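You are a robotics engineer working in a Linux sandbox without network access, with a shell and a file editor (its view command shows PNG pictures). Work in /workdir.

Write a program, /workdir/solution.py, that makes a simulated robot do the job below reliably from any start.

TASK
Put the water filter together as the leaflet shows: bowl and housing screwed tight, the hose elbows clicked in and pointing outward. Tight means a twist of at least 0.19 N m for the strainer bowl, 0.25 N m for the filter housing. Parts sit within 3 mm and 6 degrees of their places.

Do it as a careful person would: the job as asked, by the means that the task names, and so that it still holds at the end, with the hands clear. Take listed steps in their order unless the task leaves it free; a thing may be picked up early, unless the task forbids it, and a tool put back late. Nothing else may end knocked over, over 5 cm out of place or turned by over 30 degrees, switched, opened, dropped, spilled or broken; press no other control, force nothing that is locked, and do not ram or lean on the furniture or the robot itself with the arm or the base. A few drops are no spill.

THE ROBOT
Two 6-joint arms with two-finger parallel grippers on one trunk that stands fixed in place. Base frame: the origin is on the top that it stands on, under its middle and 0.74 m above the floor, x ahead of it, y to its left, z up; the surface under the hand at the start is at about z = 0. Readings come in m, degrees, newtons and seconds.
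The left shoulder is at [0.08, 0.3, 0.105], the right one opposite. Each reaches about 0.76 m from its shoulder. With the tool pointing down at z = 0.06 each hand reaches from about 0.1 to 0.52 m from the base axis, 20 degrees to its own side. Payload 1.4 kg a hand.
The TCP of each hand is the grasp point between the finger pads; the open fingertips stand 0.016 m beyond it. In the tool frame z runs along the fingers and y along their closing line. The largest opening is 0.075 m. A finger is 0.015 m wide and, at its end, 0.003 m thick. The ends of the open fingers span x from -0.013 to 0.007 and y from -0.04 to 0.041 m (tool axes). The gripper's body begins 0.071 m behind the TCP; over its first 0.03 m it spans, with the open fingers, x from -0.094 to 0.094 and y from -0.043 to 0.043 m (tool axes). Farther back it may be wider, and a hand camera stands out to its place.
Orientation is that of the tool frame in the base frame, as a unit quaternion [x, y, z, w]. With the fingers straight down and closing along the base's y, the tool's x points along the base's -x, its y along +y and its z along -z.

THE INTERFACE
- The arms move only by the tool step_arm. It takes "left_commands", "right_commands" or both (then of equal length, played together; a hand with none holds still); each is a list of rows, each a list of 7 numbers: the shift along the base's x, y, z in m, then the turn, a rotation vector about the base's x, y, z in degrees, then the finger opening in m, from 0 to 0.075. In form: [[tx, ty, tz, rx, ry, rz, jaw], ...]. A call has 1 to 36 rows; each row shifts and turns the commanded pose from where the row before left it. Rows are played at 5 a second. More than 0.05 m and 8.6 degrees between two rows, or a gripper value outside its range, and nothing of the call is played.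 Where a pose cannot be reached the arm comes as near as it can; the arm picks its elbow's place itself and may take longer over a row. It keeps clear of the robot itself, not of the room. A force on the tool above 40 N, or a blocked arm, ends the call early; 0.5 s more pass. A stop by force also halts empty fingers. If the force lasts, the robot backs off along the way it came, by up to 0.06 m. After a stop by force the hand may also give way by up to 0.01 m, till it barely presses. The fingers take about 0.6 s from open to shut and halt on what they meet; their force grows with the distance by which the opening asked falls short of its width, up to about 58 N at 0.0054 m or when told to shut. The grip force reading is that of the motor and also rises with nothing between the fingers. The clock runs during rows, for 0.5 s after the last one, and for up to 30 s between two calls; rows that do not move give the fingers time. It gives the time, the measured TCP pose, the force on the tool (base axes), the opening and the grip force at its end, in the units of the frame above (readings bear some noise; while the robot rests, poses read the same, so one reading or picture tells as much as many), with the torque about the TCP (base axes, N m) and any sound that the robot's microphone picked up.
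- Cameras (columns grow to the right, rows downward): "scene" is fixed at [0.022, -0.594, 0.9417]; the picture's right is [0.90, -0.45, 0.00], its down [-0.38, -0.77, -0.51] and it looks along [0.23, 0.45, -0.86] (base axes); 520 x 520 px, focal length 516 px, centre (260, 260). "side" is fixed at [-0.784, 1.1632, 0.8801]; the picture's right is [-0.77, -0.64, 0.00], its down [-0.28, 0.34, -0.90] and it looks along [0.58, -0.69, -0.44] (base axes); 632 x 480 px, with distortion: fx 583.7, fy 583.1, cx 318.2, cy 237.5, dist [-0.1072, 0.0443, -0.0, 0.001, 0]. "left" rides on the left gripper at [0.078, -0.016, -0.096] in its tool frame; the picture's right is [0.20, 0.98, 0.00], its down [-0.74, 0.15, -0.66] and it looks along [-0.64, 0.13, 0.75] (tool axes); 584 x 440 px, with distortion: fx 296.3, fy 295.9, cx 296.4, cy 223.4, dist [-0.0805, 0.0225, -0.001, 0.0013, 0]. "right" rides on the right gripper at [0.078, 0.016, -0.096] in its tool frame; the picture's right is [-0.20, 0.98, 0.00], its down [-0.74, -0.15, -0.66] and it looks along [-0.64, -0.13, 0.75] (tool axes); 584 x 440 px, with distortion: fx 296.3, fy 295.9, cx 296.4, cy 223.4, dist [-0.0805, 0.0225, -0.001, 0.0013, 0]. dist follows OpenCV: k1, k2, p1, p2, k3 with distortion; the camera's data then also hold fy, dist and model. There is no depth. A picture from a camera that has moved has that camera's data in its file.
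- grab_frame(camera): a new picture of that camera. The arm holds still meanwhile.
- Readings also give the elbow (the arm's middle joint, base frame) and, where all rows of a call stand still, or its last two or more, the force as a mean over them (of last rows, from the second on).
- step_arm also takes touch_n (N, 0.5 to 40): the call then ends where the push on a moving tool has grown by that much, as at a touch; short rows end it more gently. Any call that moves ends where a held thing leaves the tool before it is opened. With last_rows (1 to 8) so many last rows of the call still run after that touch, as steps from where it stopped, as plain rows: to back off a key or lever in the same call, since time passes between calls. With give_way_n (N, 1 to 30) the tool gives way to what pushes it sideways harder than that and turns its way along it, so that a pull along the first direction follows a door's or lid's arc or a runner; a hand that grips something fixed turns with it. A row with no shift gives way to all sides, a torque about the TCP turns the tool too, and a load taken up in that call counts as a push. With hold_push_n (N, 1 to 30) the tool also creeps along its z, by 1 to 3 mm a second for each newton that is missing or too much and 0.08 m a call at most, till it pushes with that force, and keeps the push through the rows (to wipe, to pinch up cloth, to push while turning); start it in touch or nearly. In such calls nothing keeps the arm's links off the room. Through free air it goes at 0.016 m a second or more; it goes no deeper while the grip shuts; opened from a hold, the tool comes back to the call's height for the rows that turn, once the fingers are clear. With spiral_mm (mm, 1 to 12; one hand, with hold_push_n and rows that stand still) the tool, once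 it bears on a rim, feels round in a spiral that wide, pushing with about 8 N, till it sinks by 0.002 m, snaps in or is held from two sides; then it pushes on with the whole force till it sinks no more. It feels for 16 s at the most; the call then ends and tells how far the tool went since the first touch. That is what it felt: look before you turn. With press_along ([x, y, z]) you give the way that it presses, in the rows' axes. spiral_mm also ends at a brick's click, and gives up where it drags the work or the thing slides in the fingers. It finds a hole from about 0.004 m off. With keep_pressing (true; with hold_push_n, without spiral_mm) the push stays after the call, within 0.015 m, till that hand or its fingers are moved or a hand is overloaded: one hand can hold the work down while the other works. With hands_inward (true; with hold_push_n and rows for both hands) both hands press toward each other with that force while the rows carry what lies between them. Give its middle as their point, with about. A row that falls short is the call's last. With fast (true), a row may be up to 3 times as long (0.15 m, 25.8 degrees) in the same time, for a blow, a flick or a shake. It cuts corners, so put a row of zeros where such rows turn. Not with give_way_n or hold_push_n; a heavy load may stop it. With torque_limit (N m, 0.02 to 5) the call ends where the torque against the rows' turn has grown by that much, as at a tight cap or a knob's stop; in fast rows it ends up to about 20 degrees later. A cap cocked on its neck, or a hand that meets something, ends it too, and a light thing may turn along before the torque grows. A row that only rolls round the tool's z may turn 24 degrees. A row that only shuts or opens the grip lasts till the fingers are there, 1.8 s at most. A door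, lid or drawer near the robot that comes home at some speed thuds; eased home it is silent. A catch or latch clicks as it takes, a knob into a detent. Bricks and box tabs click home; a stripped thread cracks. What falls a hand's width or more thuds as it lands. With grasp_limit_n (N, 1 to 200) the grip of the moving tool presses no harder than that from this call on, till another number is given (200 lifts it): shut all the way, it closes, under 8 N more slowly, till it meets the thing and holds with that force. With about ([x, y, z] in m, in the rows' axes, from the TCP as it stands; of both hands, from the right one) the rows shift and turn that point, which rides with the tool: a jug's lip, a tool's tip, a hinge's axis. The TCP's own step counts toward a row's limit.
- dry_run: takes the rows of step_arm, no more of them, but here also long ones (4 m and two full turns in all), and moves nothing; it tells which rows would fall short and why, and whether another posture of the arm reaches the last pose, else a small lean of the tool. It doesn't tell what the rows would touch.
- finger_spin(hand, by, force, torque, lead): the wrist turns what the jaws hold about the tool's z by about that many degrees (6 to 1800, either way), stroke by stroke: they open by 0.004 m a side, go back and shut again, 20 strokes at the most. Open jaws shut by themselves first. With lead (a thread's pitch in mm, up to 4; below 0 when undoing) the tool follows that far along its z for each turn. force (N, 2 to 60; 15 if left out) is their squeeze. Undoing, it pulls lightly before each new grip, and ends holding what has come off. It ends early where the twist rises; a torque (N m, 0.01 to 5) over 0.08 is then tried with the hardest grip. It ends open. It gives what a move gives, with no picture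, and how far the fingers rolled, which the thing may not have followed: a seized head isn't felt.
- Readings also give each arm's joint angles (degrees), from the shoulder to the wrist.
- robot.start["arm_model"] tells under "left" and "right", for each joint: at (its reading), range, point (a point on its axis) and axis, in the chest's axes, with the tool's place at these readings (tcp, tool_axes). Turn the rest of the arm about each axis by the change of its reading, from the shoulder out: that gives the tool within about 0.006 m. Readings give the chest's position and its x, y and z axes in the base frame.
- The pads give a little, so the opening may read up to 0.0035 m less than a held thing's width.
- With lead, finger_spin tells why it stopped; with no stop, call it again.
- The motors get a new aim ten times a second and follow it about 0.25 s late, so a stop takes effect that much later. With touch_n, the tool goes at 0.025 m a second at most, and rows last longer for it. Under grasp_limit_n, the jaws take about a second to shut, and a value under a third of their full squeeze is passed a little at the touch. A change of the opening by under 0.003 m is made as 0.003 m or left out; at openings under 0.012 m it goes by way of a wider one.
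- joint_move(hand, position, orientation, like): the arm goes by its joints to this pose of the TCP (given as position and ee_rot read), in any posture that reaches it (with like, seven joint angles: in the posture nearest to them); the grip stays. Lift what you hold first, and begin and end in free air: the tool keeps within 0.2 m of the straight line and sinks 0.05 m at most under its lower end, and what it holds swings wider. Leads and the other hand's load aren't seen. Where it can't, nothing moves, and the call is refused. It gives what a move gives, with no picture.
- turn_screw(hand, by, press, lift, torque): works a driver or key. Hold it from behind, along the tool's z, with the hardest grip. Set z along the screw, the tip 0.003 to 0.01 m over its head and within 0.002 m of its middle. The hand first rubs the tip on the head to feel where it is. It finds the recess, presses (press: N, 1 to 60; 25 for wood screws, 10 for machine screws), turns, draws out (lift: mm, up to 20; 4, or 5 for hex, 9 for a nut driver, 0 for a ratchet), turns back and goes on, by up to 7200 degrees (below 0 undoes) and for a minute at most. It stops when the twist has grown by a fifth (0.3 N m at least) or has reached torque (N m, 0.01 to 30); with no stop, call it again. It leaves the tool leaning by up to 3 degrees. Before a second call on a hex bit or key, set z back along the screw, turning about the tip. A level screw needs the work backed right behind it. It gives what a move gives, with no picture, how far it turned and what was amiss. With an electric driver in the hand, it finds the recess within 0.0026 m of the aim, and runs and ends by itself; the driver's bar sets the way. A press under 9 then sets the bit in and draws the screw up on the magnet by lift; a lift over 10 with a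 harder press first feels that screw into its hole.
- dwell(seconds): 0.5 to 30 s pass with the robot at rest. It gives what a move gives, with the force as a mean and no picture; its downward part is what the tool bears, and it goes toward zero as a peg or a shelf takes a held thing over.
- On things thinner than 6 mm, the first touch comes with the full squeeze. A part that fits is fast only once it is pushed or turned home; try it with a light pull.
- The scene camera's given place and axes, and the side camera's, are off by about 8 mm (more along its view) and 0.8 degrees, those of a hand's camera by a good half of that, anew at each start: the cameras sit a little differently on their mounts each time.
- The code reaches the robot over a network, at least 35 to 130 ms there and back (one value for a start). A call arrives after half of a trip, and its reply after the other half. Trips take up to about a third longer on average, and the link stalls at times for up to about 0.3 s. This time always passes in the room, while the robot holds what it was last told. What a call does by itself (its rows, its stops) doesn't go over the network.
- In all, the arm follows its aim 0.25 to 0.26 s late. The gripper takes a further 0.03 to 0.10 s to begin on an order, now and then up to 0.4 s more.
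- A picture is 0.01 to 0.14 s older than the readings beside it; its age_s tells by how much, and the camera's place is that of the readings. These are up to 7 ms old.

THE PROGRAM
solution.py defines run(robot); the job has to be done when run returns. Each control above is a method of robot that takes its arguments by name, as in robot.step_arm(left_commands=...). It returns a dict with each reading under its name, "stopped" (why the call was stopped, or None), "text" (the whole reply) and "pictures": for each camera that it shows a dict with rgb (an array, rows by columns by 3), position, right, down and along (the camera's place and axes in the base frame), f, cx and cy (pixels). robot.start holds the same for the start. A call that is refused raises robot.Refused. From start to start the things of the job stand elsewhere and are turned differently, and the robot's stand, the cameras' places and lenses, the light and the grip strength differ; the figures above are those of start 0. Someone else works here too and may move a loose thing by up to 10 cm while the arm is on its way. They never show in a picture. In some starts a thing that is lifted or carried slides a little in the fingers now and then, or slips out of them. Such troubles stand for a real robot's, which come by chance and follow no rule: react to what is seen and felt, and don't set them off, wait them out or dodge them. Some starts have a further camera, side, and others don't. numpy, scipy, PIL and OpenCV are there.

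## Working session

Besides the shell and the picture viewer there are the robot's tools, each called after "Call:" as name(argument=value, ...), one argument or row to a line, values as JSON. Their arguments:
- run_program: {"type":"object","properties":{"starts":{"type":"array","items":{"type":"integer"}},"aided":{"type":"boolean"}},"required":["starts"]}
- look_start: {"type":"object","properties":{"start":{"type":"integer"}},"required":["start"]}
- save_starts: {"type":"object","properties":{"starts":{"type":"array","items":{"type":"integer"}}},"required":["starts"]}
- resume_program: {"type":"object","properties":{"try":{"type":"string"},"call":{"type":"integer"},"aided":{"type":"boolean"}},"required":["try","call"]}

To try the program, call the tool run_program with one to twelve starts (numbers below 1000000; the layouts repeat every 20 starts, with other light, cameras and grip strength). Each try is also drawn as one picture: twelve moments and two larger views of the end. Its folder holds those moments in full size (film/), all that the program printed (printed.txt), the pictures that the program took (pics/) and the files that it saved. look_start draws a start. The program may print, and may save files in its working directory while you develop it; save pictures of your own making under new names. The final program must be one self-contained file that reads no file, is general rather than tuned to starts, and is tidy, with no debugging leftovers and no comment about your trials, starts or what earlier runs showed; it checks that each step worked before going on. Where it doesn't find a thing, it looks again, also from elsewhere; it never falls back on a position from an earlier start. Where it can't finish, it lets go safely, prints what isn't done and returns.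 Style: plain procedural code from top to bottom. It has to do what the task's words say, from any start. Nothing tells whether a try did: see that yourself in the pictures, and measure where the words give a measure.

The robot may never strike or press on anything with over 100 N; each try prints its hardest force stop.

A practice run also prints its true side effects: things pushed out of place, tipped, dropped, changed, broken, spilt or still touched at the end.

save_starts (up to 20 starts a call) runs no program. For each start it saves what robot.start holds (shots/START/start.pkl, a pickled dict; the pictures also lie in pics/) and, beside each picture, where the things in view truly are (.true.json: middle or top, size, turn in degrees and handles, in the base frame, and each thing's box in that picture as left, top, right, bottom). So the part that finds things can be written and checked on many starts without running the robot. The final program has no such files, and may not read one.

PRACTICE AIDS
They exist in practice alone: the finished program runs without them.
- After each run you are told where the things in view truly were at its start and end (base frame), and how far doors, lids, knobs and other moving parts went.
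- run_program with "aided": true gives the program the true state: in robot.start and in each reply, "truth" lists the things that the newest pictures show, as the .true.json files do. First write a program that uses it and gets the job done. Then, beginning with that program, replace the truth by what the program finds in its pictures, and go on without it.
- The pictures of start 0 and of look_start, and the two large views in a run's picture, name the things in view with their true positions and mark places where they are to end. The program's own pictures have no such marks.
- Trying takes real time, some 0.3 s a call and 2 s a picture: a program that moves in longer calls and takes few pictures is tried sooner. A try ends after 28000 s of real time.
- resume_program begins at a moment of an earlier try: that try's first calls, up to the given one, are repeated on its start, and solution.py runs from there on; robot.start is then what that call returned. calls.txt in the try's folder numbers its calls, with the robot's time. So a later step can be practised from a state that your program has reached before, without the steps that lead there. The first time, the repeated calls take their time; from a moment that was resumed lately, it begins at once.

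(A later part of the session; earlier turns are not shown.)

```bash
cd /workdir/dev && cat src/70_grasp* src/75_handle*
```

```text
# ---------------------------------------------------------------- choosing a grasp

BACK_OFF = 0.045
TOUCHING = 0.004
LEANS = (0, 12, 24, 34, 42, 50, 58, 68, 79, 90, 101, 112, 125, -12, -24, -36, -48, -58, -68, -79, -90, -101, -112, -125)
GRIP_FORCE = {GAUZE: 9, BOWL: 35, RING: 8, CARTRIDGE: 15, HOUSING: 45} | dict.fromkeys(ELBOWS, 25)


def grasp_at(line, lean, pad, width, merit):
    """A grasp that closes along the y axis of line, a frame on the part whose origin comes between
    that point (x, z) of the pads. The tool leans from the part's axis by lean degrees."""
    pose = line @ turned(Y, (lean + 180) * DEG) @ shift(-pad[0], 0, -pad[1])
    return dict(pose=pose, width=width, opening=min(width + 0.016, OPEN), merit=merit - abs(lean) / 300)


def lengthwise_grasp(side, lean, depth, skew, merit):
    """A grasp from an elbow's back to the tip of its spout."""
    line = shift(z=0.0364) @ turned(Z, side * (90 + skew) * DEG) @ shift(y=-side * 0.0138)
    return grasp_at(line, lean, (0.001, depth), 0.048, merit)


def upright_grasps():
    """Grasps from above for an elbow that stands."""
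    return ([grasp_at(shift(z=0.036) @ turned(Z, spin), lean, (0, 0.004), 0.0202, 1)
             for spin in (0, math.pi) for lean in (0, -10, 10, -20, 20, 30, 40)]
            + [lengthwise_grasp(side, lean, 0.006, 0, 0.65) for side in (-1, 1) for lean in (0, -12, 12, 24, 36)])


def spout_grasps():
    """Grasps that serve only to turn a standing elbow."""
    return [grasp_at(shift(0.03, 0, 0.0364) @ turned(X, roll * DEG) @ turned(Z, spin), lean, (0, 0.009), 0.011, 0.6)
            for roll in (0, -23, 23) for spin in (0, math.pi) for lean in (0, -20, 20, 40)]


def elbow_grasps():
    """For one that lies, there are grasps that serve to plug it in, and others, across its body,
    across its spout and from end to end, that serve only to lay it down in a better way."""
    lengthwise = [lengthwise_grasp(side, lean, depth, 7.5 * np.sign(lean), 1.1 - 20 * depth)
                  for side in (-1, 1) for lean in LEANS for depth in (0.008, 0.0105)]
    others = [grasp_at(frame(axes((0, side, 0), back), place), lean, (0.001, 0.011), width, merit)
              for place, back, width, merit in (((0, 0, 0.0225), -UP, 0.0202, 0.8), ((0.028, 0, 0.0364), (1, 0, 0), 0.011, 0.6),
                                                ((0, 0, 0.0235), (1, 0, 0), 0.047, 0.7), ((0, 0, 0.0235), (-1, 0, 0), 0.047, 0.7))
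              for side in (-1, 1) for lean in (0, -15, 15, 30)]
    return upright_grasps() + lengthwise + others


def grasps_of(name):
    if name in ELBOWS:
        return elbow_grasps()
    radius, height = SIZE[name]
    if name == RING:
        return [grasp_at(shift(0, side * 0.026, 0.002), lean, (0.0007 + lean / 12000, 0.0135), 0.005, 1)
                for side in (-1, 1) for lean in (0, 15, 30, -15, -30)]
    return [grasp_at(shift(z=height - below), lean, (-0.001, 0.004), 2 * radius, 1 - 3 * below)
            for below in {GAUZE: (0.013,), BOWL: (0.018,)}.get(name, (0.02, 0.032)) for lean in LEANS]


def turns_of(name, pose, any_way=False):
    """The poses that are as good as this one for a grasp."""
    if name in ELBOWS and not any_way:
        return pose[None]
    if abs(pose[2, 2]) < 0.9:
        return frame(axes(pose[:3, 2], UP), pose[:3, 3]) @ turned(Z, np.radians([0, 180]))
    return pose @ turned(Z, np.radians(np.arange(0, 360, 12)))


def lowest_of(name, pose):
    return apply(pose, skin(SOLIDS[name], 0.003))[:, 2].min()


def ease_of(hand, name, grasp, poses, rise):
    """For any array of poses of a part, how easily (0 to 1) the hand comes in to hold it
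    by this grasp and lifts it, or does the reverse."""
    tools = poses.reshape(-1, 4, 4) @ grasp["pose"]
    stations = [tools, tools @ shift(z=-BACK_OFF / 2), tools @ shift(z=-BACK_OFF), shift(z=rise / 2) @ tools, shift(z=rise) @ tools]
    q = joints_for(hand, np.array(stations))
    ease = np.minimum((joint_margin(q).min(0) - 2 * DEG) / (10 * DEG), 1)
    ease *= (abs(tools[:, 2, 1]) < 0.42) & (apply(tools, hand_corners(hand, grasp["opening"]))[..., 2].min(1) > job["level"] + 0.5 * MM)
    keep = np.flatnonzero(ease > 0)
    if len(keep):
        room = clearance(hand, q[:, keep].reshape(-1, 6), grasp["opening"], obstacles(hand, (name,), parked=True))
        ease[keep] = np.minimum(ease[keep], ((room.reshape(len(q), -1).min(0) - TOUCHING) / 0.008).clip(0) ** 0.5)
    ease *= 1 - 0.05 * norm(np.nan_to_num(q[0, :, 3:]) - [-0.6, 0, 0])
    return ease.clip(0).reshape(poses.shape[:-2])


def holds_at(name, poses, rise, holds=None):
    """The hands and grasps (of holds, if given) that work at one of these poses of a part:
    (merit, hand, grasp, that pose, the pose of the given hold), best first. An elbow's first pose is its best."""
    found = []
    for merit, hand, grasp, pose, _ in holds or [(1, hand, grasp, None, None) for hand in arms for grasp in grasps_of(name)]:
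        ease = grasp["merit"] * ease_of(hand, name, grasp, poses, rise) ** 0.5
        if name in ELBOWS:
            ease *= 0.93 + 0.07 * poses[:, :3, 0] @ poses[0, :3, 0]
        if ease.max() > 0:
            found.append((min(merit, ease.max()), hand, grasp, poses[ease.argmax()], pose))
    return sorted(found, key=lambda hold: -hold[0])


def free_spots(name, count=24):
    """Places on the bench with room to put a part down, those near it first."""
    spots = np.vstack([middle_of(name), CELLS[abs(CELLS[:, 1]) < 0.47]]) * [1, 1, 0]
    room = nearness(frame(None, spots), np.array([[0, 0, 0.005], [0, 0, 0.03]]), solids_of((name,)) + fixed_solids(), 0.2)
    spots = spots[room > extent_of(name) / 2 + 0.025]
    chosen = []
    for spot in spots[np.argsort(norm(spots - middle_of(name)) + norm(spots - things["head"][:3, 3]))]:
        if all(norm(spot - other) > 0.055 for other in chosen):
            chosen.append(spot)
    return np.array(chosen[:2 * count]).reshape(-1, 3)


def resting_poses(name):
    """For each way in which a part can be put down: that way, and its poses at the free
    spots, with those that look alike in one row."""
    spots = free_spots(name)
    for rest, _ in ways_to_rest(name):
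        upright = rest[2, 2] > 0.9
        if len(spots) and not (upright and name in ELBOWS or rest[2, 2] < -0.9 or lowest_of(name, rest) > 0.005):
            poses = frame(None, spots)[:, None] @ turned(Z, np.radians(np.arange(0, 1 if upright else 360, 30)))
            yield rest, poses.reshape(-1, 1, 4, 4) @ turns_of(name, rest)[::1 + upright]


def relay_plan(name, first, last):
    """A way to put the part down elsewhere or turned, so that one of the last holds can take it."""
    best = dict(merit=0)
    for rest, poses in resting_poses(name):
        merits = [np.array([np.minimum(merit, grasp["merit"] * ease_of(hand, name, grasp, poses, 0.04) ** 0.5)
                            for merit, hand, grasp, *_ in holds]) for holds in (first[:6], last)]
        both = merits[0] * merits[1].max((0, 2))[:, None] * (1 + 0.3 * (rest[2, 2] > 0.9) - 0.3 * norm(poses[..., :3, 3] - middle_of(name)))
        k, n, m = np.unravel_index(both.argmax(), both.shape)
        if both.max() > best["merit"]:
            best = dict(merit=both.max(), hand=first[k][1], grasp=first[k][2], here=first[k][3], there=poses[n, m], relay=True)
    return best


def plan_for(name, target, rise):
    """How to take a part toward the target: the hand, the grasp, and the part's poses here
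    and there. Where no good grasp serves at both ends, there is a place to put it down first."""
    job["level"] = min(lowest_of(name, things[name]), 0.002)
    first = holds_at(name, turns_of(name, things[name]), lift_for(name))
    require(first, f"no hand can get at the {name}")
    targets = turns_of(name, target, any_way=True)
    plans = [dict(merit=merit, hand=hand, grasp=grasp, here=here, there=there, relay=False)
             for merit, hand, grasp, there, here in holds_at(name, targets, rise, first)]
    if not plans or plans[0]["merit"] < 0.35:
        last = holds_at(name, targets, rise)
        relay = relay_plan(name, first, last) if last else dict(merit=0)
        plans = [relay] if relay["merit"] > 1.5 * max([0] + [plan["merit"] for plan in plans]) else plans
    require(plans, f"no way to bring the {name} to its place")
    return plans[0]


# ---------------------------------------------------------------- finding a part again

END_ON = {BOWL: 0.52, HOUSING: 0.83}   # cosine between a part's axis and the best line of sight to its ends


def points_on(name):
    return apply(things[name], skin(SOLIDS[name], extent_of(name) / 3))


def close_views(name, count=2):
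    """Views of the place where a thing was last seen, from different sides; of the bowl, across its axis."""
    def bonus(hand, q, eyes):
        along = abs(unit(eyes - middle_of(name)) @ things[name][:3, 2])
        return from_another_side(middle_of(name), views, 0.5)(hand, q, eyes) - 0.8 * along * (name == BOWL)

    views = []
    for _ in range(count):
        view = look_at(free_hands(), points_on(name), (0.13, 0.22), (42, 88), without=(name, RING if name == REST else None), bonus=bonus)
        views += [view] if view is not None else []
    return views


def search_for(name):
    """Looks for a part all over the bench, first where it was last seen."""
    last = middle_of(name) if name in things else np.array([0.3, 0, 0])
    things.pop(name, None)
    for hand in free_hands():
        park(hand)
    job["unknown"], views, found = 0.1, [], False
    for _ in range(2):
        unseen = weights_about(last, 0.2)
        while not found and cover(unseen, views, 2):
            share, pose, _ = find_in(name, views[-2:], views)
            found = is_sure(name, share + 0.08)
    job["unknown"] = 0.0
    require(found, f"the {name} was not found")
    things[name] = pose


def reversed_pose(name, pose):
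    return pose @ shift(z=SIZE[name][1]) @ turned(Y, math.pi)


def end_vote(name, view):
    """Above zero if a view along the bowl or the housing agrees with its pose about which end is open.
    The housing's bore is darker than its rim. From the clear bowl's open end the rim shows as a
    band with less blue; from its other end the opening is a pale disc."""
    camera, middle = camera_of(view), middle_of(name)
    along = unit(camera[:3, 3] - middle) @ things[name][:3, 2]
    near = frame(axes(-np.sign(along) * things[name][:3, 2], camera[:3, 3] - middle), middle) @ shift(z=-MIDDLE[name][2])

    def tint(points):
        uv = pixels(view, apply(inv(camera) @ near, np.array(points) * MM))
        free = ~lookup(view["mask"], uv, True)
        return np.median([lookup(plane, uv[free], 0) for plane in colours(view)], 1) if free.mean() > 0.5 else np.full(3, np.nan)

    if name == HOUSING:
        light, _, blue = tint(circle(0, 0, 0, 26, BLUE)[:, :3]) - tint(circle(0, 0, 0, 16, BLUE)[:, :3])
        votes = np.clip([(light + blue - 0.22) / 0.1], -3, 3)
    else:
        blue = np.array([tint([[r * math.cos(a), r * math.sin(a), 0] for a in np.linspace(-1, 1, 23)])[2] for r in range(12, 30)])
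        band = np.max([min(blue[k - 6:k].max(), blue[k:k + 7].max()) - blue[k] for k in range(6, 12)])
        patch = [(k, y) for k in np.linspace(0, 1, 5) for y in range(-9, 10, 2)]
        _, red, blue = tint([[14 * k - 10, y, 58] for k, y in patch]) - tint([[-20, y, 42 + 7 * k] for k, y in patch])
        votes = np.clip([(band - 0.065) / 0.03, (blue - red + 0.19) / 0.05], -1.5, 1.5)
    return -np.sign(along) * np.nansum(votes) * (abs(abs(along) - END_ON[name]) < 0.17)


def find_open_end(name, views):
    """Turns a hollow part's pose the right way round. Adds the views that it takes."""
    def bonus(hand, q, eyes):
        return (from_another_side(middle_of(name), views, 0.3)(hand, q, eyes)
                - 2 * abs(abs(unit(eyes - middle_of(name)) @ things[name][:3, 2]) - END_ON[name]))

    for attempt in range(5):
        view = look_at(free_hands(), points_on(name), (0.13, 0.2), (32, 70), bonus=bonus, without=(name,))
        views += [view] if view is not None else []
        things[name] = fit_thing(name, things[name], views, (5, 3, 2))[1]
        vote = sum(end_vote(name, view) for view in views)
        if attempt and abs(vote) > 3.5:
            break
    if vote < 0:
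        things[name] = fit_thing(name, reversed_pose(name, things[name]), views, (5, 3, 2))[1]


def locate(name):
    """Finds where a loose part lies now. Returns the close views that show it there."""
    for _ in range(4):
        if name in things:
            views = close_views(name)
            share, pose = fit_thing(name, things[name], views)
            if is_sure(name, share) and len(views) > 1 and is_plausible(name, pose, views):
                things[name] = pose
                return views
            share, pose, count = find_in(name, views, views)
            if is_sure(name, share + 0.08):
                things[name] = pose
                continue
        search_for(name)
    raise Unfinished(f"the {name} can't be made out")


# ---------------------------------------------------------------- taking and leaving a part

def still_holds(hand):
    arm = arms[hand]
    return arm["load"] is not None and -0.007 < arm["gap"] - arm["grasp"]["width"] < 0.004


def let_go(hand, opening=None):
    """Opens the hand; its load stays where it is."""
    arm = arms[hand]
    solids_of()
    arm["load"] = None
    set_jaw(hand, arm["grasp"]["opening"] if opening is None else opening)


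def back_off(hand):
    glide(hand, tool_now(hand) @ shift(z=-BACK_OFF), step=0.01)


def centred(in_hand, grasp):
    """A part's pose in the hand after the closing fingers have squared and centred it."""
    contact = in_hand @ grasp["pose"]
    squared = rotm(np.cross(contact[:3, 1], [0, 1, 0])) @ contact[:3, :3]
    return frame(squared, contact[:3, 3] * [1, 0, 1]) @ inv(grasp["pose"])


def close_on(hand, name, grasp, force):
    arm = arms[hand]
    set_jaw(hand, 0.0, grasp_limit_n=force)
    play(hand, [arm["aim"]])
    arm.update(load=name, grasp=grasp)
    arm["in hand"] = arm["as grasped"] = centred(inv(tool_now(hand)) @ things[name], grasp)
    return still_holds(hand)


def come_to(hand, tool, opening):
    """Brings the open hand in front of where it is to grasp."""
    park(OTHER[hand])
    before = tool @ shift(z=-BACK_OFF)
    return go(hand, joints_for(hand, before), opening) and settle(hand, before, tolerance=1.5 * MM) < 0.005


def reach_in(hand, tool):
    reply = glide(hand, tool, step=0.008, touch_n=10)
    return (not reply["cut"] or norm(tool_now(hand)[:3, 3] - tool[:3, 3]) < 0.004) and settle(hand, tool, tolerance=0.7 * MM) < 0.004


def pick(name, plan, views):
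    """Takes the part up as planned. Tells whether it is in the hand."""
    hand, grasp = plan["hand"], plan["grasp"]
    if not come_to(hand, plan["here"] @ grasp["pose"], grasp["opening"]):
        return False
    view = snap(hand)
    share, _ = fit_thing(name, plan["here"], [view], (6, 4, 2), view)
    _, pose = fit_thing(name, plan["here"], views + [view], (6, 4, 3, 2), view)
    if not is_sure(name, share + 0.2) or norm(apply(pose, MIDDLE[name]) - middle_of(name)) > 0.008:
        return False
    things[name] = pose
    tool = pose @ grasp["pose"]
    below = lowest_of(name, pose).clip(-0.005, 0.002) + MM - apply(tool, hand_corners(hand, grasp["opening"]))[:, 2].min()
    if reach_in(hand, shift(z=max(below, 0)) @ tool) and close_on(hand, name, grasp, GRIP_FORCE[name]):
        glide(hand, shift(z=lift_for(name)) @ tool_now(hand), step=0.01)
        if still_holds(hand):
            return True
    set_jaw(hand, grasp["opening"])
    arms[hand]["load"] = None
    back_off(hand)
    return False


def sight_by_head(view, name):
    """Like sight_of, with the camera's pose made more exact by the head's edges in the picture."""
    camera, screens = camera_of(view), screens_in(view, (name,))
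    pose, _, share, count = fit_pose(things["head"], spread(0.8 * MM, 0.15 * DEG, inv(camera) @ things["head"]), head_outline,
                                     [(view, camera, screens_in(view, ("head",)), 0)], (4, 2, 2))
    return (view, things["head"] @ inv(pose) @ camera, screens, 0.2) if share > 0.6 and count > 30 else (view, camera, screens, 1.0)


def measure_load(hand, views):
    """Finds how the part sits in the hand: about as it was grasped, unless it has plainly
    slid or swung since. Tells whether the views show it there."""
    arm = arms[hand]
    name, tool = arm["load"], tool_now(hand)
    sights = [sight_by_head(view, name) for view in views]

    def fit(slide, swing, reaches):
        spin = 6 * DEG if name in ELBOWS and arm["grasp"]["width"] < 0.03 else max(DEG, swing / 3)
        prior = spread((slide, 0.6 * MM, slide), (max(DEG, swing / 4), swing, spin), arm["as grasped"])
        return fit_part(name, tool @ arm["as grasped"], prior, sights, reaches)

    share, pose = fit(1.5 * MM, 2 * DEG, (6, 4, 2, 2))
    for reaches in ((12, 8, 5, 3, 2), (24, 18, 12, 8, 5, 3, 2)):
        if len(views) > 1 and not is_sure(name, share - 0.05):
            slid = fit(reaches[0] * 0.4 * MM, reaches[0] * 0.7 * DEG, reaches)
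            if slid[0] > share + 0.1 and is_sure(name, slid[0] + 0.1):
                share, pose = slid
                arm["as grasped"] = inv(tool) @ pose
    if is_sure(name, share + 0.2):
        arm["in hand"] = inv(tool) @ pose
    return is_sure(name, share + 0.2)


def tool_for(hand, pose):
    """The tool's pose that brings its load to this pose."""
    return pose @ inv(arms[hand]["in hand"])


def watch(hand, height):
    """Sets the other hand's camera to see the lower end of this hand's load, and what is below it."""
    name, eye = arms[hand]["load"], (tool_now(hand) @ mount_of(hand))[:3, 3]
    solids_of()
    foot = things[name][:3, 3]
    points = np.vstack([circle(0, 0, z, extent_of(name) / 3, LIGHT, 8)[:, :3] for z in (-0.01, 0.005, height)]) + foot

    def across(hand, q, eyes):
        return 0.5 * abs(np.cross(unit((eyes - foot) * [1, 1, 0]), unit((eye - foot) * [1, 1, 0]))[:, 2])

    return look_at([OTHER[hand]], points, (0.13, 0.24), (12, 50), bonus=across, without=(name, "head", GAUZE, CARTRIDGE))


def line_up(hand, pose, tolerance):
    """Brings the held part to this pose, checked by both cameras. Tells whether it is there.
    The clear bowl doesn't show against the head: it goes by its grasp."""
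    arm, watched, off = arms[hand], False, math.inf
    for attempt in range(5):
        if attempt:
            glide(hand, tool_for(hand, pose), step=0.008)
        settle(hand, tool_for(hand, pose), arm["in hand"][:3, 3], tolerance / 2)
        if arm["load"] != BOWL:
            side = snap(OTHER[hand]) if watched else watch(hand, 0.03)
            watched = side is not None
            if not still_holds(hand) or not measure_load(hand, [snap(hand)] + [side] * watched):
                off = math.inf
                break
        off = difference(pose, load_now(hand))
        off = max(norm(off[:2]), 0.03 * norm(off[3:5]))
        if off < tolerance * (0.8 + 0.2 * attempt):
            break
    park(OTHER[hand])
    return still_holds(hand) and off < 3 * MM


def carry(hand, pose):
    """Carries the load to this pose by a clear way."""
    return go(hand, joints_for(hand, tool_for(hand, pose))) and still_holds(hand)


def lower(hand, pose, force=4):
    """Lowers the load toward this pose till it touches. Returns how far above the pose it is."""
    glide(hand, tool_for(hand, pose), step=0.004, touch_n=force)
    return load_now(hand)[2, 3] - pose[2, 3]


def put_down(hand, pose=None):
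    """Sets the load down on the bench at this pose, or else right below; looks for one that has slipped out."""
    name = arms[hand]["load"]
    if pose is not None and still_holds(hand) and carry(hand, shift(z=0.025) @ pose):
        settle(hand, tool_for(hand, shift(z=0.025) @ pose), tolerance=MM)
    if still_holds(hand):
        now = load_now(hand)
        lower(hand, shift(z=-0.008 - lowest_of(name, now)) @ now, 3)
        let_go(hand)
        back_off(hand)
    else:
        let_go(hand)
        search_for(name)


def set_aside(hand):
    """Puts the load down at a free spot: lying if its open end has to be told again,
    and just as it is held if there is no better way."""
    arm = arms[hand]
    name, best = arm["load"], (0, None)
    held = load_now(hand)
    held = shift(*-apply(held, MIDDLE[name])[:2], -lowest_of(name, held)) @ held
    ways = [(1 if (rest[2, 2] > 0.9) != (name in END_ON) else 0.3, poses) for rest, poses in resting_poses(name)]
    ways.append((0.05, frame(None, free_spots(name))[:, None] @ turned(Z, np.radians(np.arange(0, 360, 30))) @ held))
    for worth, poses in ways:
        ease = worth * ease_of(hand, name, dict(arm["grasp"], pose=inv(arm["in hand"])), poses, 0.04)
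        best = max(best, (ease.max(), poses.reshape(-1, 4, 4)[ease.argmax()]), key=lambda option: option[0])
    put_down(hand, best[1])


def fetch(name, target, rise):
    """Gets a part into a hand that can take it to the target. Returns the hand, and the
    target as that hand can reach it."""
    known_end = False
    for _ in range(8):
        before = things.get(name)
        views = locate(name)
        known_end = known_end and angle(before[:3, 2], things[name][:3, 2]) < 30 * DEG
        if name in END_ON and not known_end and (name == HOUSING or abs(things[name][2, 2]) < 0.5):
            find_open_end(name, views)
        plan = plan_for(name, target, rise)
        known_end = pick(name, plan, views)
        if known_end and plan["relay"]:
            put_down(plan["hand"], plan["there"])
        elif known_end:
            return plan["hand"], plan["there"]
    raise Unfinished(f"the {name} could not be picked up")
```

```bash
cd /workdir/dev && cat src/80_screw* src/85_steps* src/90_run*; cat x/debug.py x/spies.py x/full.py x/spir.py
```

```text
# ---------------------------------------------------------------- checking a part on the head

def find_on_head(name, guess):
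    """Looks at a part that should be about at this pose on the head; an elbow may be turned any way in its port.
    Returns how far it is off its seat, or None if it doesn't show there."""
    things[name], views, guesses = guess, [], [guess]
    prior = spread((3 * MM, 3 * MM, 5 * MM), (4 * DEG, 4 * DEG, 15 * DEG), shift(*-MIDDLE[name]))
    if name in ELBOWS:
        prior = spread((0.5 * MM, 0.5 * MM, 4 * MM), (1.5 * DEG, 1.5 * DEG, 15 * DEG), shift(z=-0.012))
        guesses += [shift(z=up) @ guess @ turned(Z, a * DEG) for up in (0, 0.008) for a in range(10, 360, 20)]
    for _ in range(3):
        views += close_views(name)
        sights = [sight_by_head(view, name) for view in views[-4:]]
        for start in guesses:
            share, pose = fit_part(name, start, prior, sights, (12, 8, 5, 3, 2))
            if is_sure(name, share + 0.08):
                things[name] = pose
                return difference(seat_of(name), pose)
    return None


def is_seated(name, off):
    return off is not None and norm(off[:3]) < 2.2 * MM and norm(off[3:6 if name in ELBOWS else 5]) < 3.5 * DEG


def is_home(name):
    return is_seated(name, find_on_head(name, seat_of(name)))


def touch_top(name, poses, gap, start, force):
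    """Comes down from the height start on a part at one of these poses, with the fingertips
    this far apart along its y, till they meet it with this force. Returns the hand."""
    _, middle, half = SOLIDS[name][0]
    grasps = [dict(grasp_at(middle @ shift(z=half[2]), lean, (0.001, 0.016), gap, 1), opening=gap) for lean in (0, -10, 10, 20)]
    holds = holds_at(name, poses, start, [(1, hand, grasp, None, None) for hand in arms for grasp in grasps])
    require(holds, f"no hand can press the {name} down")
    _, hand, grasp, pose, _ = holds[0]
    tool = pose @ grasp["pose"]
    require(come_to(hand, tool, gap), f"the hand doesn't get to the {name} to press it down")
    glide(hand, shift(z=start) @ tool, step=0.008)
    settle(hand, shift(z=start) @ tool)
    glide(hand, shift(z=-0.004) @ tool, step=0.004, touch_n=force)
    return hand


def seat_ring(name):
    """Presses the ring down where it hangs on the boss. Tells whether it lies on the head."""
    for _ in range(6):
        seat, off = seat_of(name), find_on_head(name, seat_of(name))
        if off is None or is_seated(name, off):
            return off is not None
        level = frame(axes(UP, seat[:3, :3] @ [off[3], off[4], 0]), seat[:3, 3]) @ turned(Z, np.radians([0, 180]))
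        back_off(touch_top(name, level, 0.049, 0.022, 8))
    return False


# ---------------------------------------------------------------- screwing

STROKE_STEP = 6 * DEG
TIGHT = {BOWL: 0.19, HOUSING: 0.25}
TWIST_DOUBT = 0.15   # how much of a twist that is read may be the joints' friction, in N m
MOST_TURNS = 5.5


def longest_run(good):
    """The first index and the length of the longest run of True."""
    edges = np.flatnonzero(np.diff(np.r_[0, good, 0].astype(int))).reshape(-1, 2)
    return max(((a, b - a) for a, b in edges), key=lambda run: run[1], default=(0, 0))


def plan_strokes(name):
    """The hand and grasp that can turn an upright part farthest clockwise, and the tool's poses along that stroke."""
    radius, height = SIZE[name]
    poses = frame(None, things[name][:3, 3]) @ turned(Z, -np.arange(0, 4 * math.pi, STROKE_STEP))
    best = (0, None, None, None)
    for hand in arms:
        for lean in (0, 8, 16, 25, -8, -16, 35):
            grasp = grasp_at(shift(z=height - 0.016), lean, (-0.001, 0.004), 2 * radius, 1)
            ease = np.tile(ease_of(hand, name, grasp, poses[:len(poses) // 2], 0.01), 2)
            first, count = longest_run(ease > 0.45)
            merit = min(count, 24) * (1 - abs(lean) / 70) * ease[first:first + count].sum() / max(count, 1)
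            if merit > best[0]:
                first += max(count - 26, 0) // 2
                best = (merit, hand, grasp, poses[first:first + min(count, 26)] @ grasp["pose"])
    require(best[0] > 2, f"no hand can turn the {name}")
    return best[1:]


def stroke(hand, grasp, tools, force, press):
    """Grips, takes the tool through its poses while it presses down by so much, lets go and
    turns back. Returns the twist that it met at the end; None if the fingers found nothing.
    They roll off a part that resists more than their squeeze can bear."""
    arm = arms[hand]
    settle(hand, tools[0], tolerance=MM)
    set_jaw(hand, 0.0, grasp_limit_n=force)
    if abs(arm["gap"] - grasp["width"]) > 0.005:
        set_jaw(hand, grasp["opening"])
        return None
    play(hand, list(joints_for(hand, shift(z=-press) @ tools)))
    along = tool_now(hand)[:3, 2]
    twist = min(arm["torque"][2], arm["torque"] @ along / along[2]) if arm["gap"] > grasp["width"] - 0.005 else 1.1 * TWIST_DOUBT
    set_jaw(hand, grasp["opening"])
    back = joints_for(hand, tools)
    play(hand, list(back[norm(back - arm["aim"]).argmin()::-1]))
    return twist


def feel_top(hand, name):
    """How far above its place the top of a part is that stands below this hand."""
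    top = seat_of(name)[2, 3] + SIZE[name][1]
    set_jaw(hand, 0.0, grasp_limit_n=30)
    start = tool_now(hand)

    def height():
        return apply(tool_now(hand), hand_corners(hand, 0.0))[:, 2].min() - top

    glide(hand, shift(z=-height() - 0.006) @ start, step=0.004, touch_n=4)
    felt = height()
    glide(hand, start, step=0.008)
    return felt


def screw_on(name, hand, grasp, tools):
    """Turns a part till it is tight. The fingers' squeeze limits the twist: they slip, and
    grip a little harder each time. Returns whether it is tight, and about how many turns it took."""
    force, turns, tight = 14, 0, False
    require(come_to(hand, tools[0], grasp["opening"]), f"the hand doesn't get to the {name} to turn it")
    if reach_in(hand, tools[0]):
        while turns < MOST_TURNS and not tight:
            twist = stroke(hand, grasp, tools, force, 2.5 * MM)
            if twist is None:
                break
            tight = twist > TIGHT[name] + TWIST_DOUBT
            force = min(force * (1.2 if twist > TWIST_DOUBT else 1), 50)
            turns += (len(tools) - 1) * STROKE_STEP / (2 * math.pi) * (0.3 if twist > TWIST_DOUBT else 1)
    back_off(hand)
    return tight, turns


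def screw_tight(name):
    """Screws a part on that stands on its thread; one that binds too high up is undone
    and begun again. Tells whether it is tight and home; if not, it is left loose."""
    things[name] = at_height(seat_of(name), WAY_DOWN[name][2])
    hand, grasp, tools = plan_strokes(name)
    for _ in range(2):
        tight, turns = screw_on(name, hand, grasp, tools)
        if tight and abs(feel_top(hand, name)) < 2.5 * MM:
            things[name] = seat_of(name)
            return True
        if turns and come_to(hand, tools[-1], grasp["opening"]) and reach_in(hand, tools[-1]):
            for _ in range(int(min(turns + 1, 4) * 2 * math.pi / ((len(tools) - 1) * STROKE_STEP)) + 1):
                stroke(hand, grasp, tools[::-1], 45, 0.0)
            back_off(hand)
    return False


# ---------------------------------------------------------------- turning an elbow outward and clicking it in

STIFFNESS = np.array([80, 80, 80, 10, 10, 10])   # of the joints, in N m a radian


def plan_twist(name, off):
    """Plans the twists that turn an elbow, which sits in its port and is off by this angle, outward.
    Returns the hand and the grasp for the first of them, and the elbow's turns on its way."""
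    holds, best = list(product(arms, upright_grasps() + spout_grasps())), (100, None, None, None)
    cannot_push = np.array([grasp["width"] < 0.015 for _, grasp in holds])
    for way in [off] + [off - math.copysign(2 * math.pi, off)] * bool(abs(off) > 20 * DEG):
        turns = np.linspace(way, 0, int(abs(way) / STROKE_STEP) + 2)
        eases = np.array([grasp["merit"] * ease_of(hand, name, grasp, seat_of(name) @ turned(Z, turns), 0.01) for hand, grasp in holds])
        ahead = np.zeros(len(turns))
        for k in reversed(range(len(turns) - 1)):
            trouble = (np.minimum.accumulate(eases[:, k:], 1)[:, 1:] + 1e-6) ** -0.5 + ahead[k + 1:]
            trouble[:, -1] += 2 * cannot_push
            ahead[k] = trouble.min()
        hold, steps = np.unravel_index(trouble.argmin(), trouble.shape)
        best = min(best, (ahead[0] + 0.1 * abs(way), *holds[hold], turns[:steps + 2]), key=lambda plan: plan[0])
    require(best[1], f"no hand can turn the {name}")
    return best[1:]


def has_clicked():
    return "snap" in job["heard"] or "click" in job["heard"]


def push(hand, point):
    """Pushes straight down at this point of the tool, harder and harder till something clicks.
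    The aim leads each joint by what its share of the force bends it."""
    arm, rest = arms[hand], arms[hand]["aim"]
    frames = links(base_of(hand), arm["q"])
    lead = np.array([T[:3, axis] @ np.cross(apply(frames[-1], point) - T[:3, 3], -UP) for T, axis in zip(frames, JOINT_AXIS)])
    for force in (8, 14, 20, 26, 31, 36):
        if has_clicked() or play(hand, joint_line(hand, arm["aim"], rest + force * lead / STIFFNESS, 0.004, 1.5 * DEG), rest=3)["cut"]:
            break
    play(hand, joint_line(hand, arm["aim"], rest, 0.008, 3 * DEG))


def twist_outward(name, off):
    """Turns an elbow toward its way, and if it gets there pushes it in the same grip."""
    hand, grasp, turns = plan_twist(name, off[5])
    tools = shift(z=off[2]) @ seat_of(name) @ turned(Z, turns) @ grasp["pose"]
    require(come_to(hand, tools[0], grasp["opening"]), f"the hand doesn't get to the {name} to turn it")
    if reach_in(hand, tools[0]) and close_on(hand, name, grasp, 50):
        play(hand, list(joints_for(hand, tools)))
        settle(hand, tools[-1])
        if turns[-1] == 0 and grasp["width"] > 0.015:
            push(hand, inv(grasp["pose"])[:3, 3])
    let_go(hand, grasp["opening"])
    back_off(hand)


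def click_in(name):
    """Turns an elbow that stands in its port outward and pushes it home, from its top if need be.
    Tells whether it is there."""
    presses = 0
    for _ in range(9):
        off = find_on_head(name, shift(z=MM) @ frame(axes(UP, things[name][:3, 0]), seat_of(name)[:3, 3]))
        if off is None or is_seated(name, off) and has_clicked():
            return off is not None
        if abs(off[5]) > 2.5 * DEG:
            twist_outward(name, off)
            continue
        require(presses < 3, f"the {name} doesn't click in")
        hand = touch_top(name, seat_of(name) @ turned(Z, np.radians(np.arange(0, 360, 30))), 0.0, off[2] + 0.008, 3)
        push(hand, (0.001, 0, 0.016))
        back_off(hand)
        presses += 1
    return False


# ---------------------------------------------------------------- the steps of the leaflet

SHORT_OF_IT = {GAUZE: 0.003, BOWL: 0.01, RING: 0.003, CARTRIDGE: 0.003, HOUSING: 0.004} | dict.fromkeys(ELBOWS, 0.004)


def bring_down(hand, there):
    """Lines the load up over each narrow place and lowers it to where it is to be let go.
    Tells whether it got there."""
    name = arms[hand]["load"]
    _, _, free, narrows = WAY_DOWN[name]
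    for height, room in narrows:
        over = at_height(there, height + HOVER)
        if lower(hand, over) > 0.004 or not line_up(hand, over, room):
            return False
    close = at_height(there, narrows[-1][0] + 2.5 * MM)
    for attempt in range(4):
        lower(hand, close)
        settle(hand, tool_for(hand, close), arms[hand]["in hand"][:3, 3])
        sink(hand, close[2, 3] - free)
        left = (load_now(hand) - at_height(there, free))[:3, 3]
        if not still_holds(hand):
            break
        if left[2] < SHORT_OF_IT[name] and (name != RING or norm(left[:2]) < (0.5 + 0.2 * attempt) * MM):
            return True
    return False


def set_on(name):
    """Fetches a part and leaves it on the head. Tells whether that worked; if not, the part is on the bench."""
    _, _, free, narrows = WAY_DOWN[name]
    lowest, top = free + 0.008 * (name == RING), narrows[0][0] + HOVER + 0.004
    hand, there = fetch(name, at_height(seat_of(name), lowest), top - lowest)
    above, job["heard"] = at_height(there, top), ""
    for _ in range(3):
        if not carry(hand, above):
            break
        if bring_down(hand, there):
            let_go(hand)
            back_off(hand)
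            return True
        if still_holds(hand):
            glide(hand, shift(z=top - load_now(hand)[2, 3]) @ tool_now(hand), step=0.005)
    set_aside(hand)
    return False


def make_fast(name):
    """Does what is left to do for a part that has been set on the head. Tells whether it is home."""
    job["level"] = 0.0
    return (screw_tight if name in TIGHT else click_in if name in ELBOWS else seat_ring if name == RING else is_home)(name)


def install(name):
    for _ in range(4):
        if set_on(name) and make_fast(name):
            return
    raise Unfinished(f"the {name} doesn't go into its place")


def withdraw():
    """Puts down what the hands still hold and takes them away from the work."""
    for hand, arm in arms.items():
        try:
            if still_holds(hand):
                set_aside(hand)
            park(hand)
        except (Unfinished, job["robot"].Refused) as trouble:
            print(f"The {hand} hand stays where it is: {trouble}")


def run(robot):
    set_up(robot)
    to_do = list(PARTS)
    try:
        survey()
        while to_do:
            install(to_do[0])
            to_do.pop(0)
    except (Unfinished, robot.Refused) as trouble:
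        print(f"Stopped: {trouble}. Not fitted: {', '.join(to_do)}.")
    withdraw()
    if not to_do:
        print("The filter is put together.")
import pickle,time,copy,traceback,sys,base64,zlib
np.set_printoptions(precision=4,suppress=True,linewidth=170)
DBG={'views':[],'calls':[],'truth':{},'marks':[],'base':0}
_log=open('log.txt','w');_print=print
def print(*a,**k): k.pop('file',None);_print(*a,file=_log,flush=True,**k)
def _state(): return copy.deepcopy(dict(arms={h:{k:v for k,v in a.items() if k not in('lens',)} for h,a in arms.items()},things=things,job={k:v for k,v in job.items() if k not in('robot','sightings')}))
def _truth(r):
    t=r.get('truth')
    if t: DBG['truth']=t
_snap=snap
def snap(hand):
    v=_snap(hand)
    d={k:x for k,x in v.items() if k not in('rgb','mask','border')};d['state']=_state();d['truth']=DBG['truth'];d['call']=len(DBG['calls'])
    v['n']=len(DBG['views']);DBG['views'].append(d);return v
class Spy:
    def __init__(s,robot): s._r=robot;s.start=robot.start;s.Refused=robot.Refused;_truth(robot.start)
    def __getattr__(s,name):
        def f(**kw):
            r=getattr(s._r,name)(**kw);_truth(r)
            DBG['calls'].append((name,kw,{k:v for k,v in r.items() if k not in('pictures','truth')}))
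            extra=[l for l in r['text'].split('\n') if 'out of reach' in l or 'sound' in l.lower()]
            if name!='dry_run' and (r['stopped'] or extra): print('   [',DBG['base']+len(DBG['calls']),'stop:',str(r['stopped'])[:90],str(extra)[:200] if extra else '',']')
            return r
        return f
def mark(label):
    DBG['marks'].append((label,DBG['base']+len(DBG['calls']),_state(),{h:{k:v for k,v in a['lens'].items() if k!='border'} for h,a in arms.items()}));print('== mark',label,'call',DBG['marks'][-1][1],'view',len(DBG['views']))
def begin(robot):
    if 'RESUME' not in globals(): set_up(Spy(robot));return None
    label,n,s,lens=pickle.loads(zlib.decompress(base64.b85decode(RESUME)))
    DBG['base']=n;arms.update(s['arms']);things.update(s['things']);job['heard']='';job.update(s['job'],robot=Spy(robot),sightings=[])
    b=np.ones((440,584),bool);b[4:-4,4:-4]=False
    for h in arms: arms[h]['lens']=dict(lens[h],border=b)
    return label
def dump():
    DBG['end']=_state();DBG['sightings']=job.get('sightings')
    pickle.dump(DBG,open('dbg.pkl','wb'))
def mm(x): return (np.asarray(x)*1000).round(1)
def dg(x): return np.degrees(x).round(1)
def tell(p):
    g=p['grasp'];return f"{p['hand']} merit {p['merit']:.2f} lean {np.degrees(angle(g['pose'][:3,2],-UP))*np.sign(g['pose'][2,0]):.0f} w{g['width']*1000:.0f}"+(f" RELAY to {p['there'][:3,3].round(2)} z{p['there'][:3,2].round(1)}" if p['relay'] else '')
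def spy_on(name,show):
    f=globals()[name]
    def g(*a,**k):
        n=len(DBG['calls']);r=f(*a,**k);s=show(r,len(DBG['calls'])-n,*a,**k)
        if s: print(' ',name,s)
        return r
    globals()[name]=g
def guarded(body):
    def run(robot):
        try: body(robot)
        except Exception as e: traceback.print_exc(file=_log);_print('EXC',repr(e),[m[0] for m in DBG['marks']][-1:])
        finally: dump()
    return run
spy_on('find_in',lambda r,n,name,*a:f'{name} {r[0]:.2f}/{r[2]}' if not is_sure(name,r[0]-0.08) else '')
spy_on('settle',lambda r,n,*a,**k:f'{r*1000:.1f}mm {n} calls' if r>0.002 else '')
spy_on('plan_for',lambda r,n,name,*a:name+' '+tell(r))
spy_on('pick',lambda r,n,*a:'' if r else 'FAILED')
spy_on('go',lambda r,n,*a:'' if r else f'FAILED after {n}')
spy_on('find_open_end',lambda r,n,name,views:str([(v['n'],round(float(end_vote(name,v)),1)) for v in views]))
spy_on('close_on',lambda r,n,hand,*a:f"{r} gap {mm(arms[hand]['gap'])} force {DBG['calls'][-1][2][hand+'_grasp_force']}")
def held(r,n,hand,views):
    a=arms[hand];d=difference(inv(a['grasp']['pose']),a['in hand']);return f"{r} views {[v['n'] for v in views]} vs nominal {mm(d[:3])} {dg(d[3:])}"
spy_on('measure_load',held)
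def inhead(T): return apply(inv(things['head']),T[:3,3])
spy_on('find_on_head',lambda r,n,name,*a:f'{name} '+('None' if r is None else f'{mm(r[:3])} {dg(r[3:])}'))
spy_on('feel_top',lambda r,n,*a:str(mm(r)))
spy_on('plan_strokes',lambda r,n,name:f"{r[0]} {len(r[2])} lean {dg(angle(r[1]['pose'][:3,2],-UP))}")
spy_on('plan_twist',lambda r,n,name,off:f"{r[0]} {dg(r[2][0])}..{dg(r[2][-1])} w{r[1]['width']*1000:.0f} lean {dg(angle(r[1]['pose'][:3,2],-UP))*np.sign(r[1]['pose'][2,0])}")
spy_on('push',lambda r,n,*a:f'{has_clicked()} {n}')
spy_on('touch_top',lambda r,n,name,*a:f'{r} at {mm(apply(inv(seat_of(name))@tool_now(r),[0.001,0,0.016]))}')
spy_on('sink',lambda r,n,hand,*a:str(mm(apply(inv(seat_of(arms[hand]['load'])),load_now(hand)[:3,3]))))
spy_on('line_up',lambda r,n,*a:'' if r else 'FAILED')
spy_on('bring_down',lambda r,n,hand,there:f"{r} at {mm(apply(inv(seat_of(arms[hand]['load'])),(tool_now(hand)@arms[hand]['in hand'])[:3,3]))}")
spy_on('search_for',lambda r,n,name:f'{name} {mm(middle_of(name))}')
spy_on('set_aside',lambda r,n,*a:'done')
_stroke=stroke
def stroke(*a):
    r=_stroke(*a);print('  twist',r if r is None else round(r,2),end=';');return r
def clock(): return [c[2]['time'] for c in DBG['calls'] if 'time' in c[2]][-1]
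_set_on=set_on
def set_on(name):
    r=_set_on(name);mark(name+(' on' if r else ' aside'));return r
_pick=pick
def pick(name,plan,views):
    r=_pick(name,plan,views)
    return r
def body(robot):
    at=begin(robot)
    if at is None: survey();mark('survey');print('  found',len(things),'t',clock());at='survey'
    todo=list(PARTS)
    if at!='survey':
        name,_,how=at.rpartition(' ');todo=todo[todo.index(name)+(how=='done'):]
        if how=='on' and make_fast(name): mark(name+' done');todo.pop(0)
    for name in todo[:globals().get('STEPS',9)]:
        install(name);mark(name+' done');print('  t',clock(),'cpu',round(time.process_time()))
    for hand in arms: park(hand)
run=guarded(body)
def show(hand,label,r=None):
    name=arms[hand]['load'];d=difference(arms[hand]['there'],load_now(hand))
    print(label,mm(apply(inv(seat_of(name)),load_now(hand)[:3,3])),dg(d[3:]),'gap',mm(arms[hand]['gap']),'F',arms[hand]['force'].round(1),'' if r is None else [l[:250] for l in r['text'].split('\n') if not l.startswith(('left','right','chest'))])
def test(name,trials):
    _,_,free,narrows=WAY_DOWN[name]
    lowest,top=free,narrows[0][0]+HOVER+0.004
    hand,there=fetch(name,at_height(seat_of(name),lowest),top-lowest);arms[hand]['there']=there
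    carry(hand,at_height(there,top));line_up(hand,at_height(there,top-0.004),0.8*MM);mark(name+' held')
    for dx,dy,F,w in trials:
        close=shift(dx*MM,dy*MM)@at_height(there,narrows[-1][0]+2.5*MM)
        lower(hand,close);settle(hand,tool_for(hand,close),arms[hand]['in hand'][:3,3],0.7*MM);show(hand,f'{dx} {dy} {F} {w} start t{clock()}')
        r=play(hand,[arms[hand]['aim']],rest=2,hold_push_n=F,press_along=[0,0,-1],spiral_mm=w);show(hand,'   end',r)
        glide(hand,shift(z=top-load_now(hand)[2,3])@tool_now(hand),step=0.004)
        if not still_holds(hand): return
    line_up(hand,at_height(there,top-0.004),0.8*MM)
    return hand,there
def body(robot):
    begin(robot)
    hand,there=test(ELBOWS[0],[(0,0,3,3),(1,0,3,3),(0,1.5,3,3),(-2,0,3,3),(0,-2,5,3),(1.5,1.5,5,4),(0,0,2,2),(1,-1,2,2)])
    bring_down(hand,there);let_go(hand);back_off(hand)
    hand,there=test(CARTRIDGE,[(0,0,3,3),(2,0,3,3),(0,2.5,3,4)])
run=guarded(body)
```

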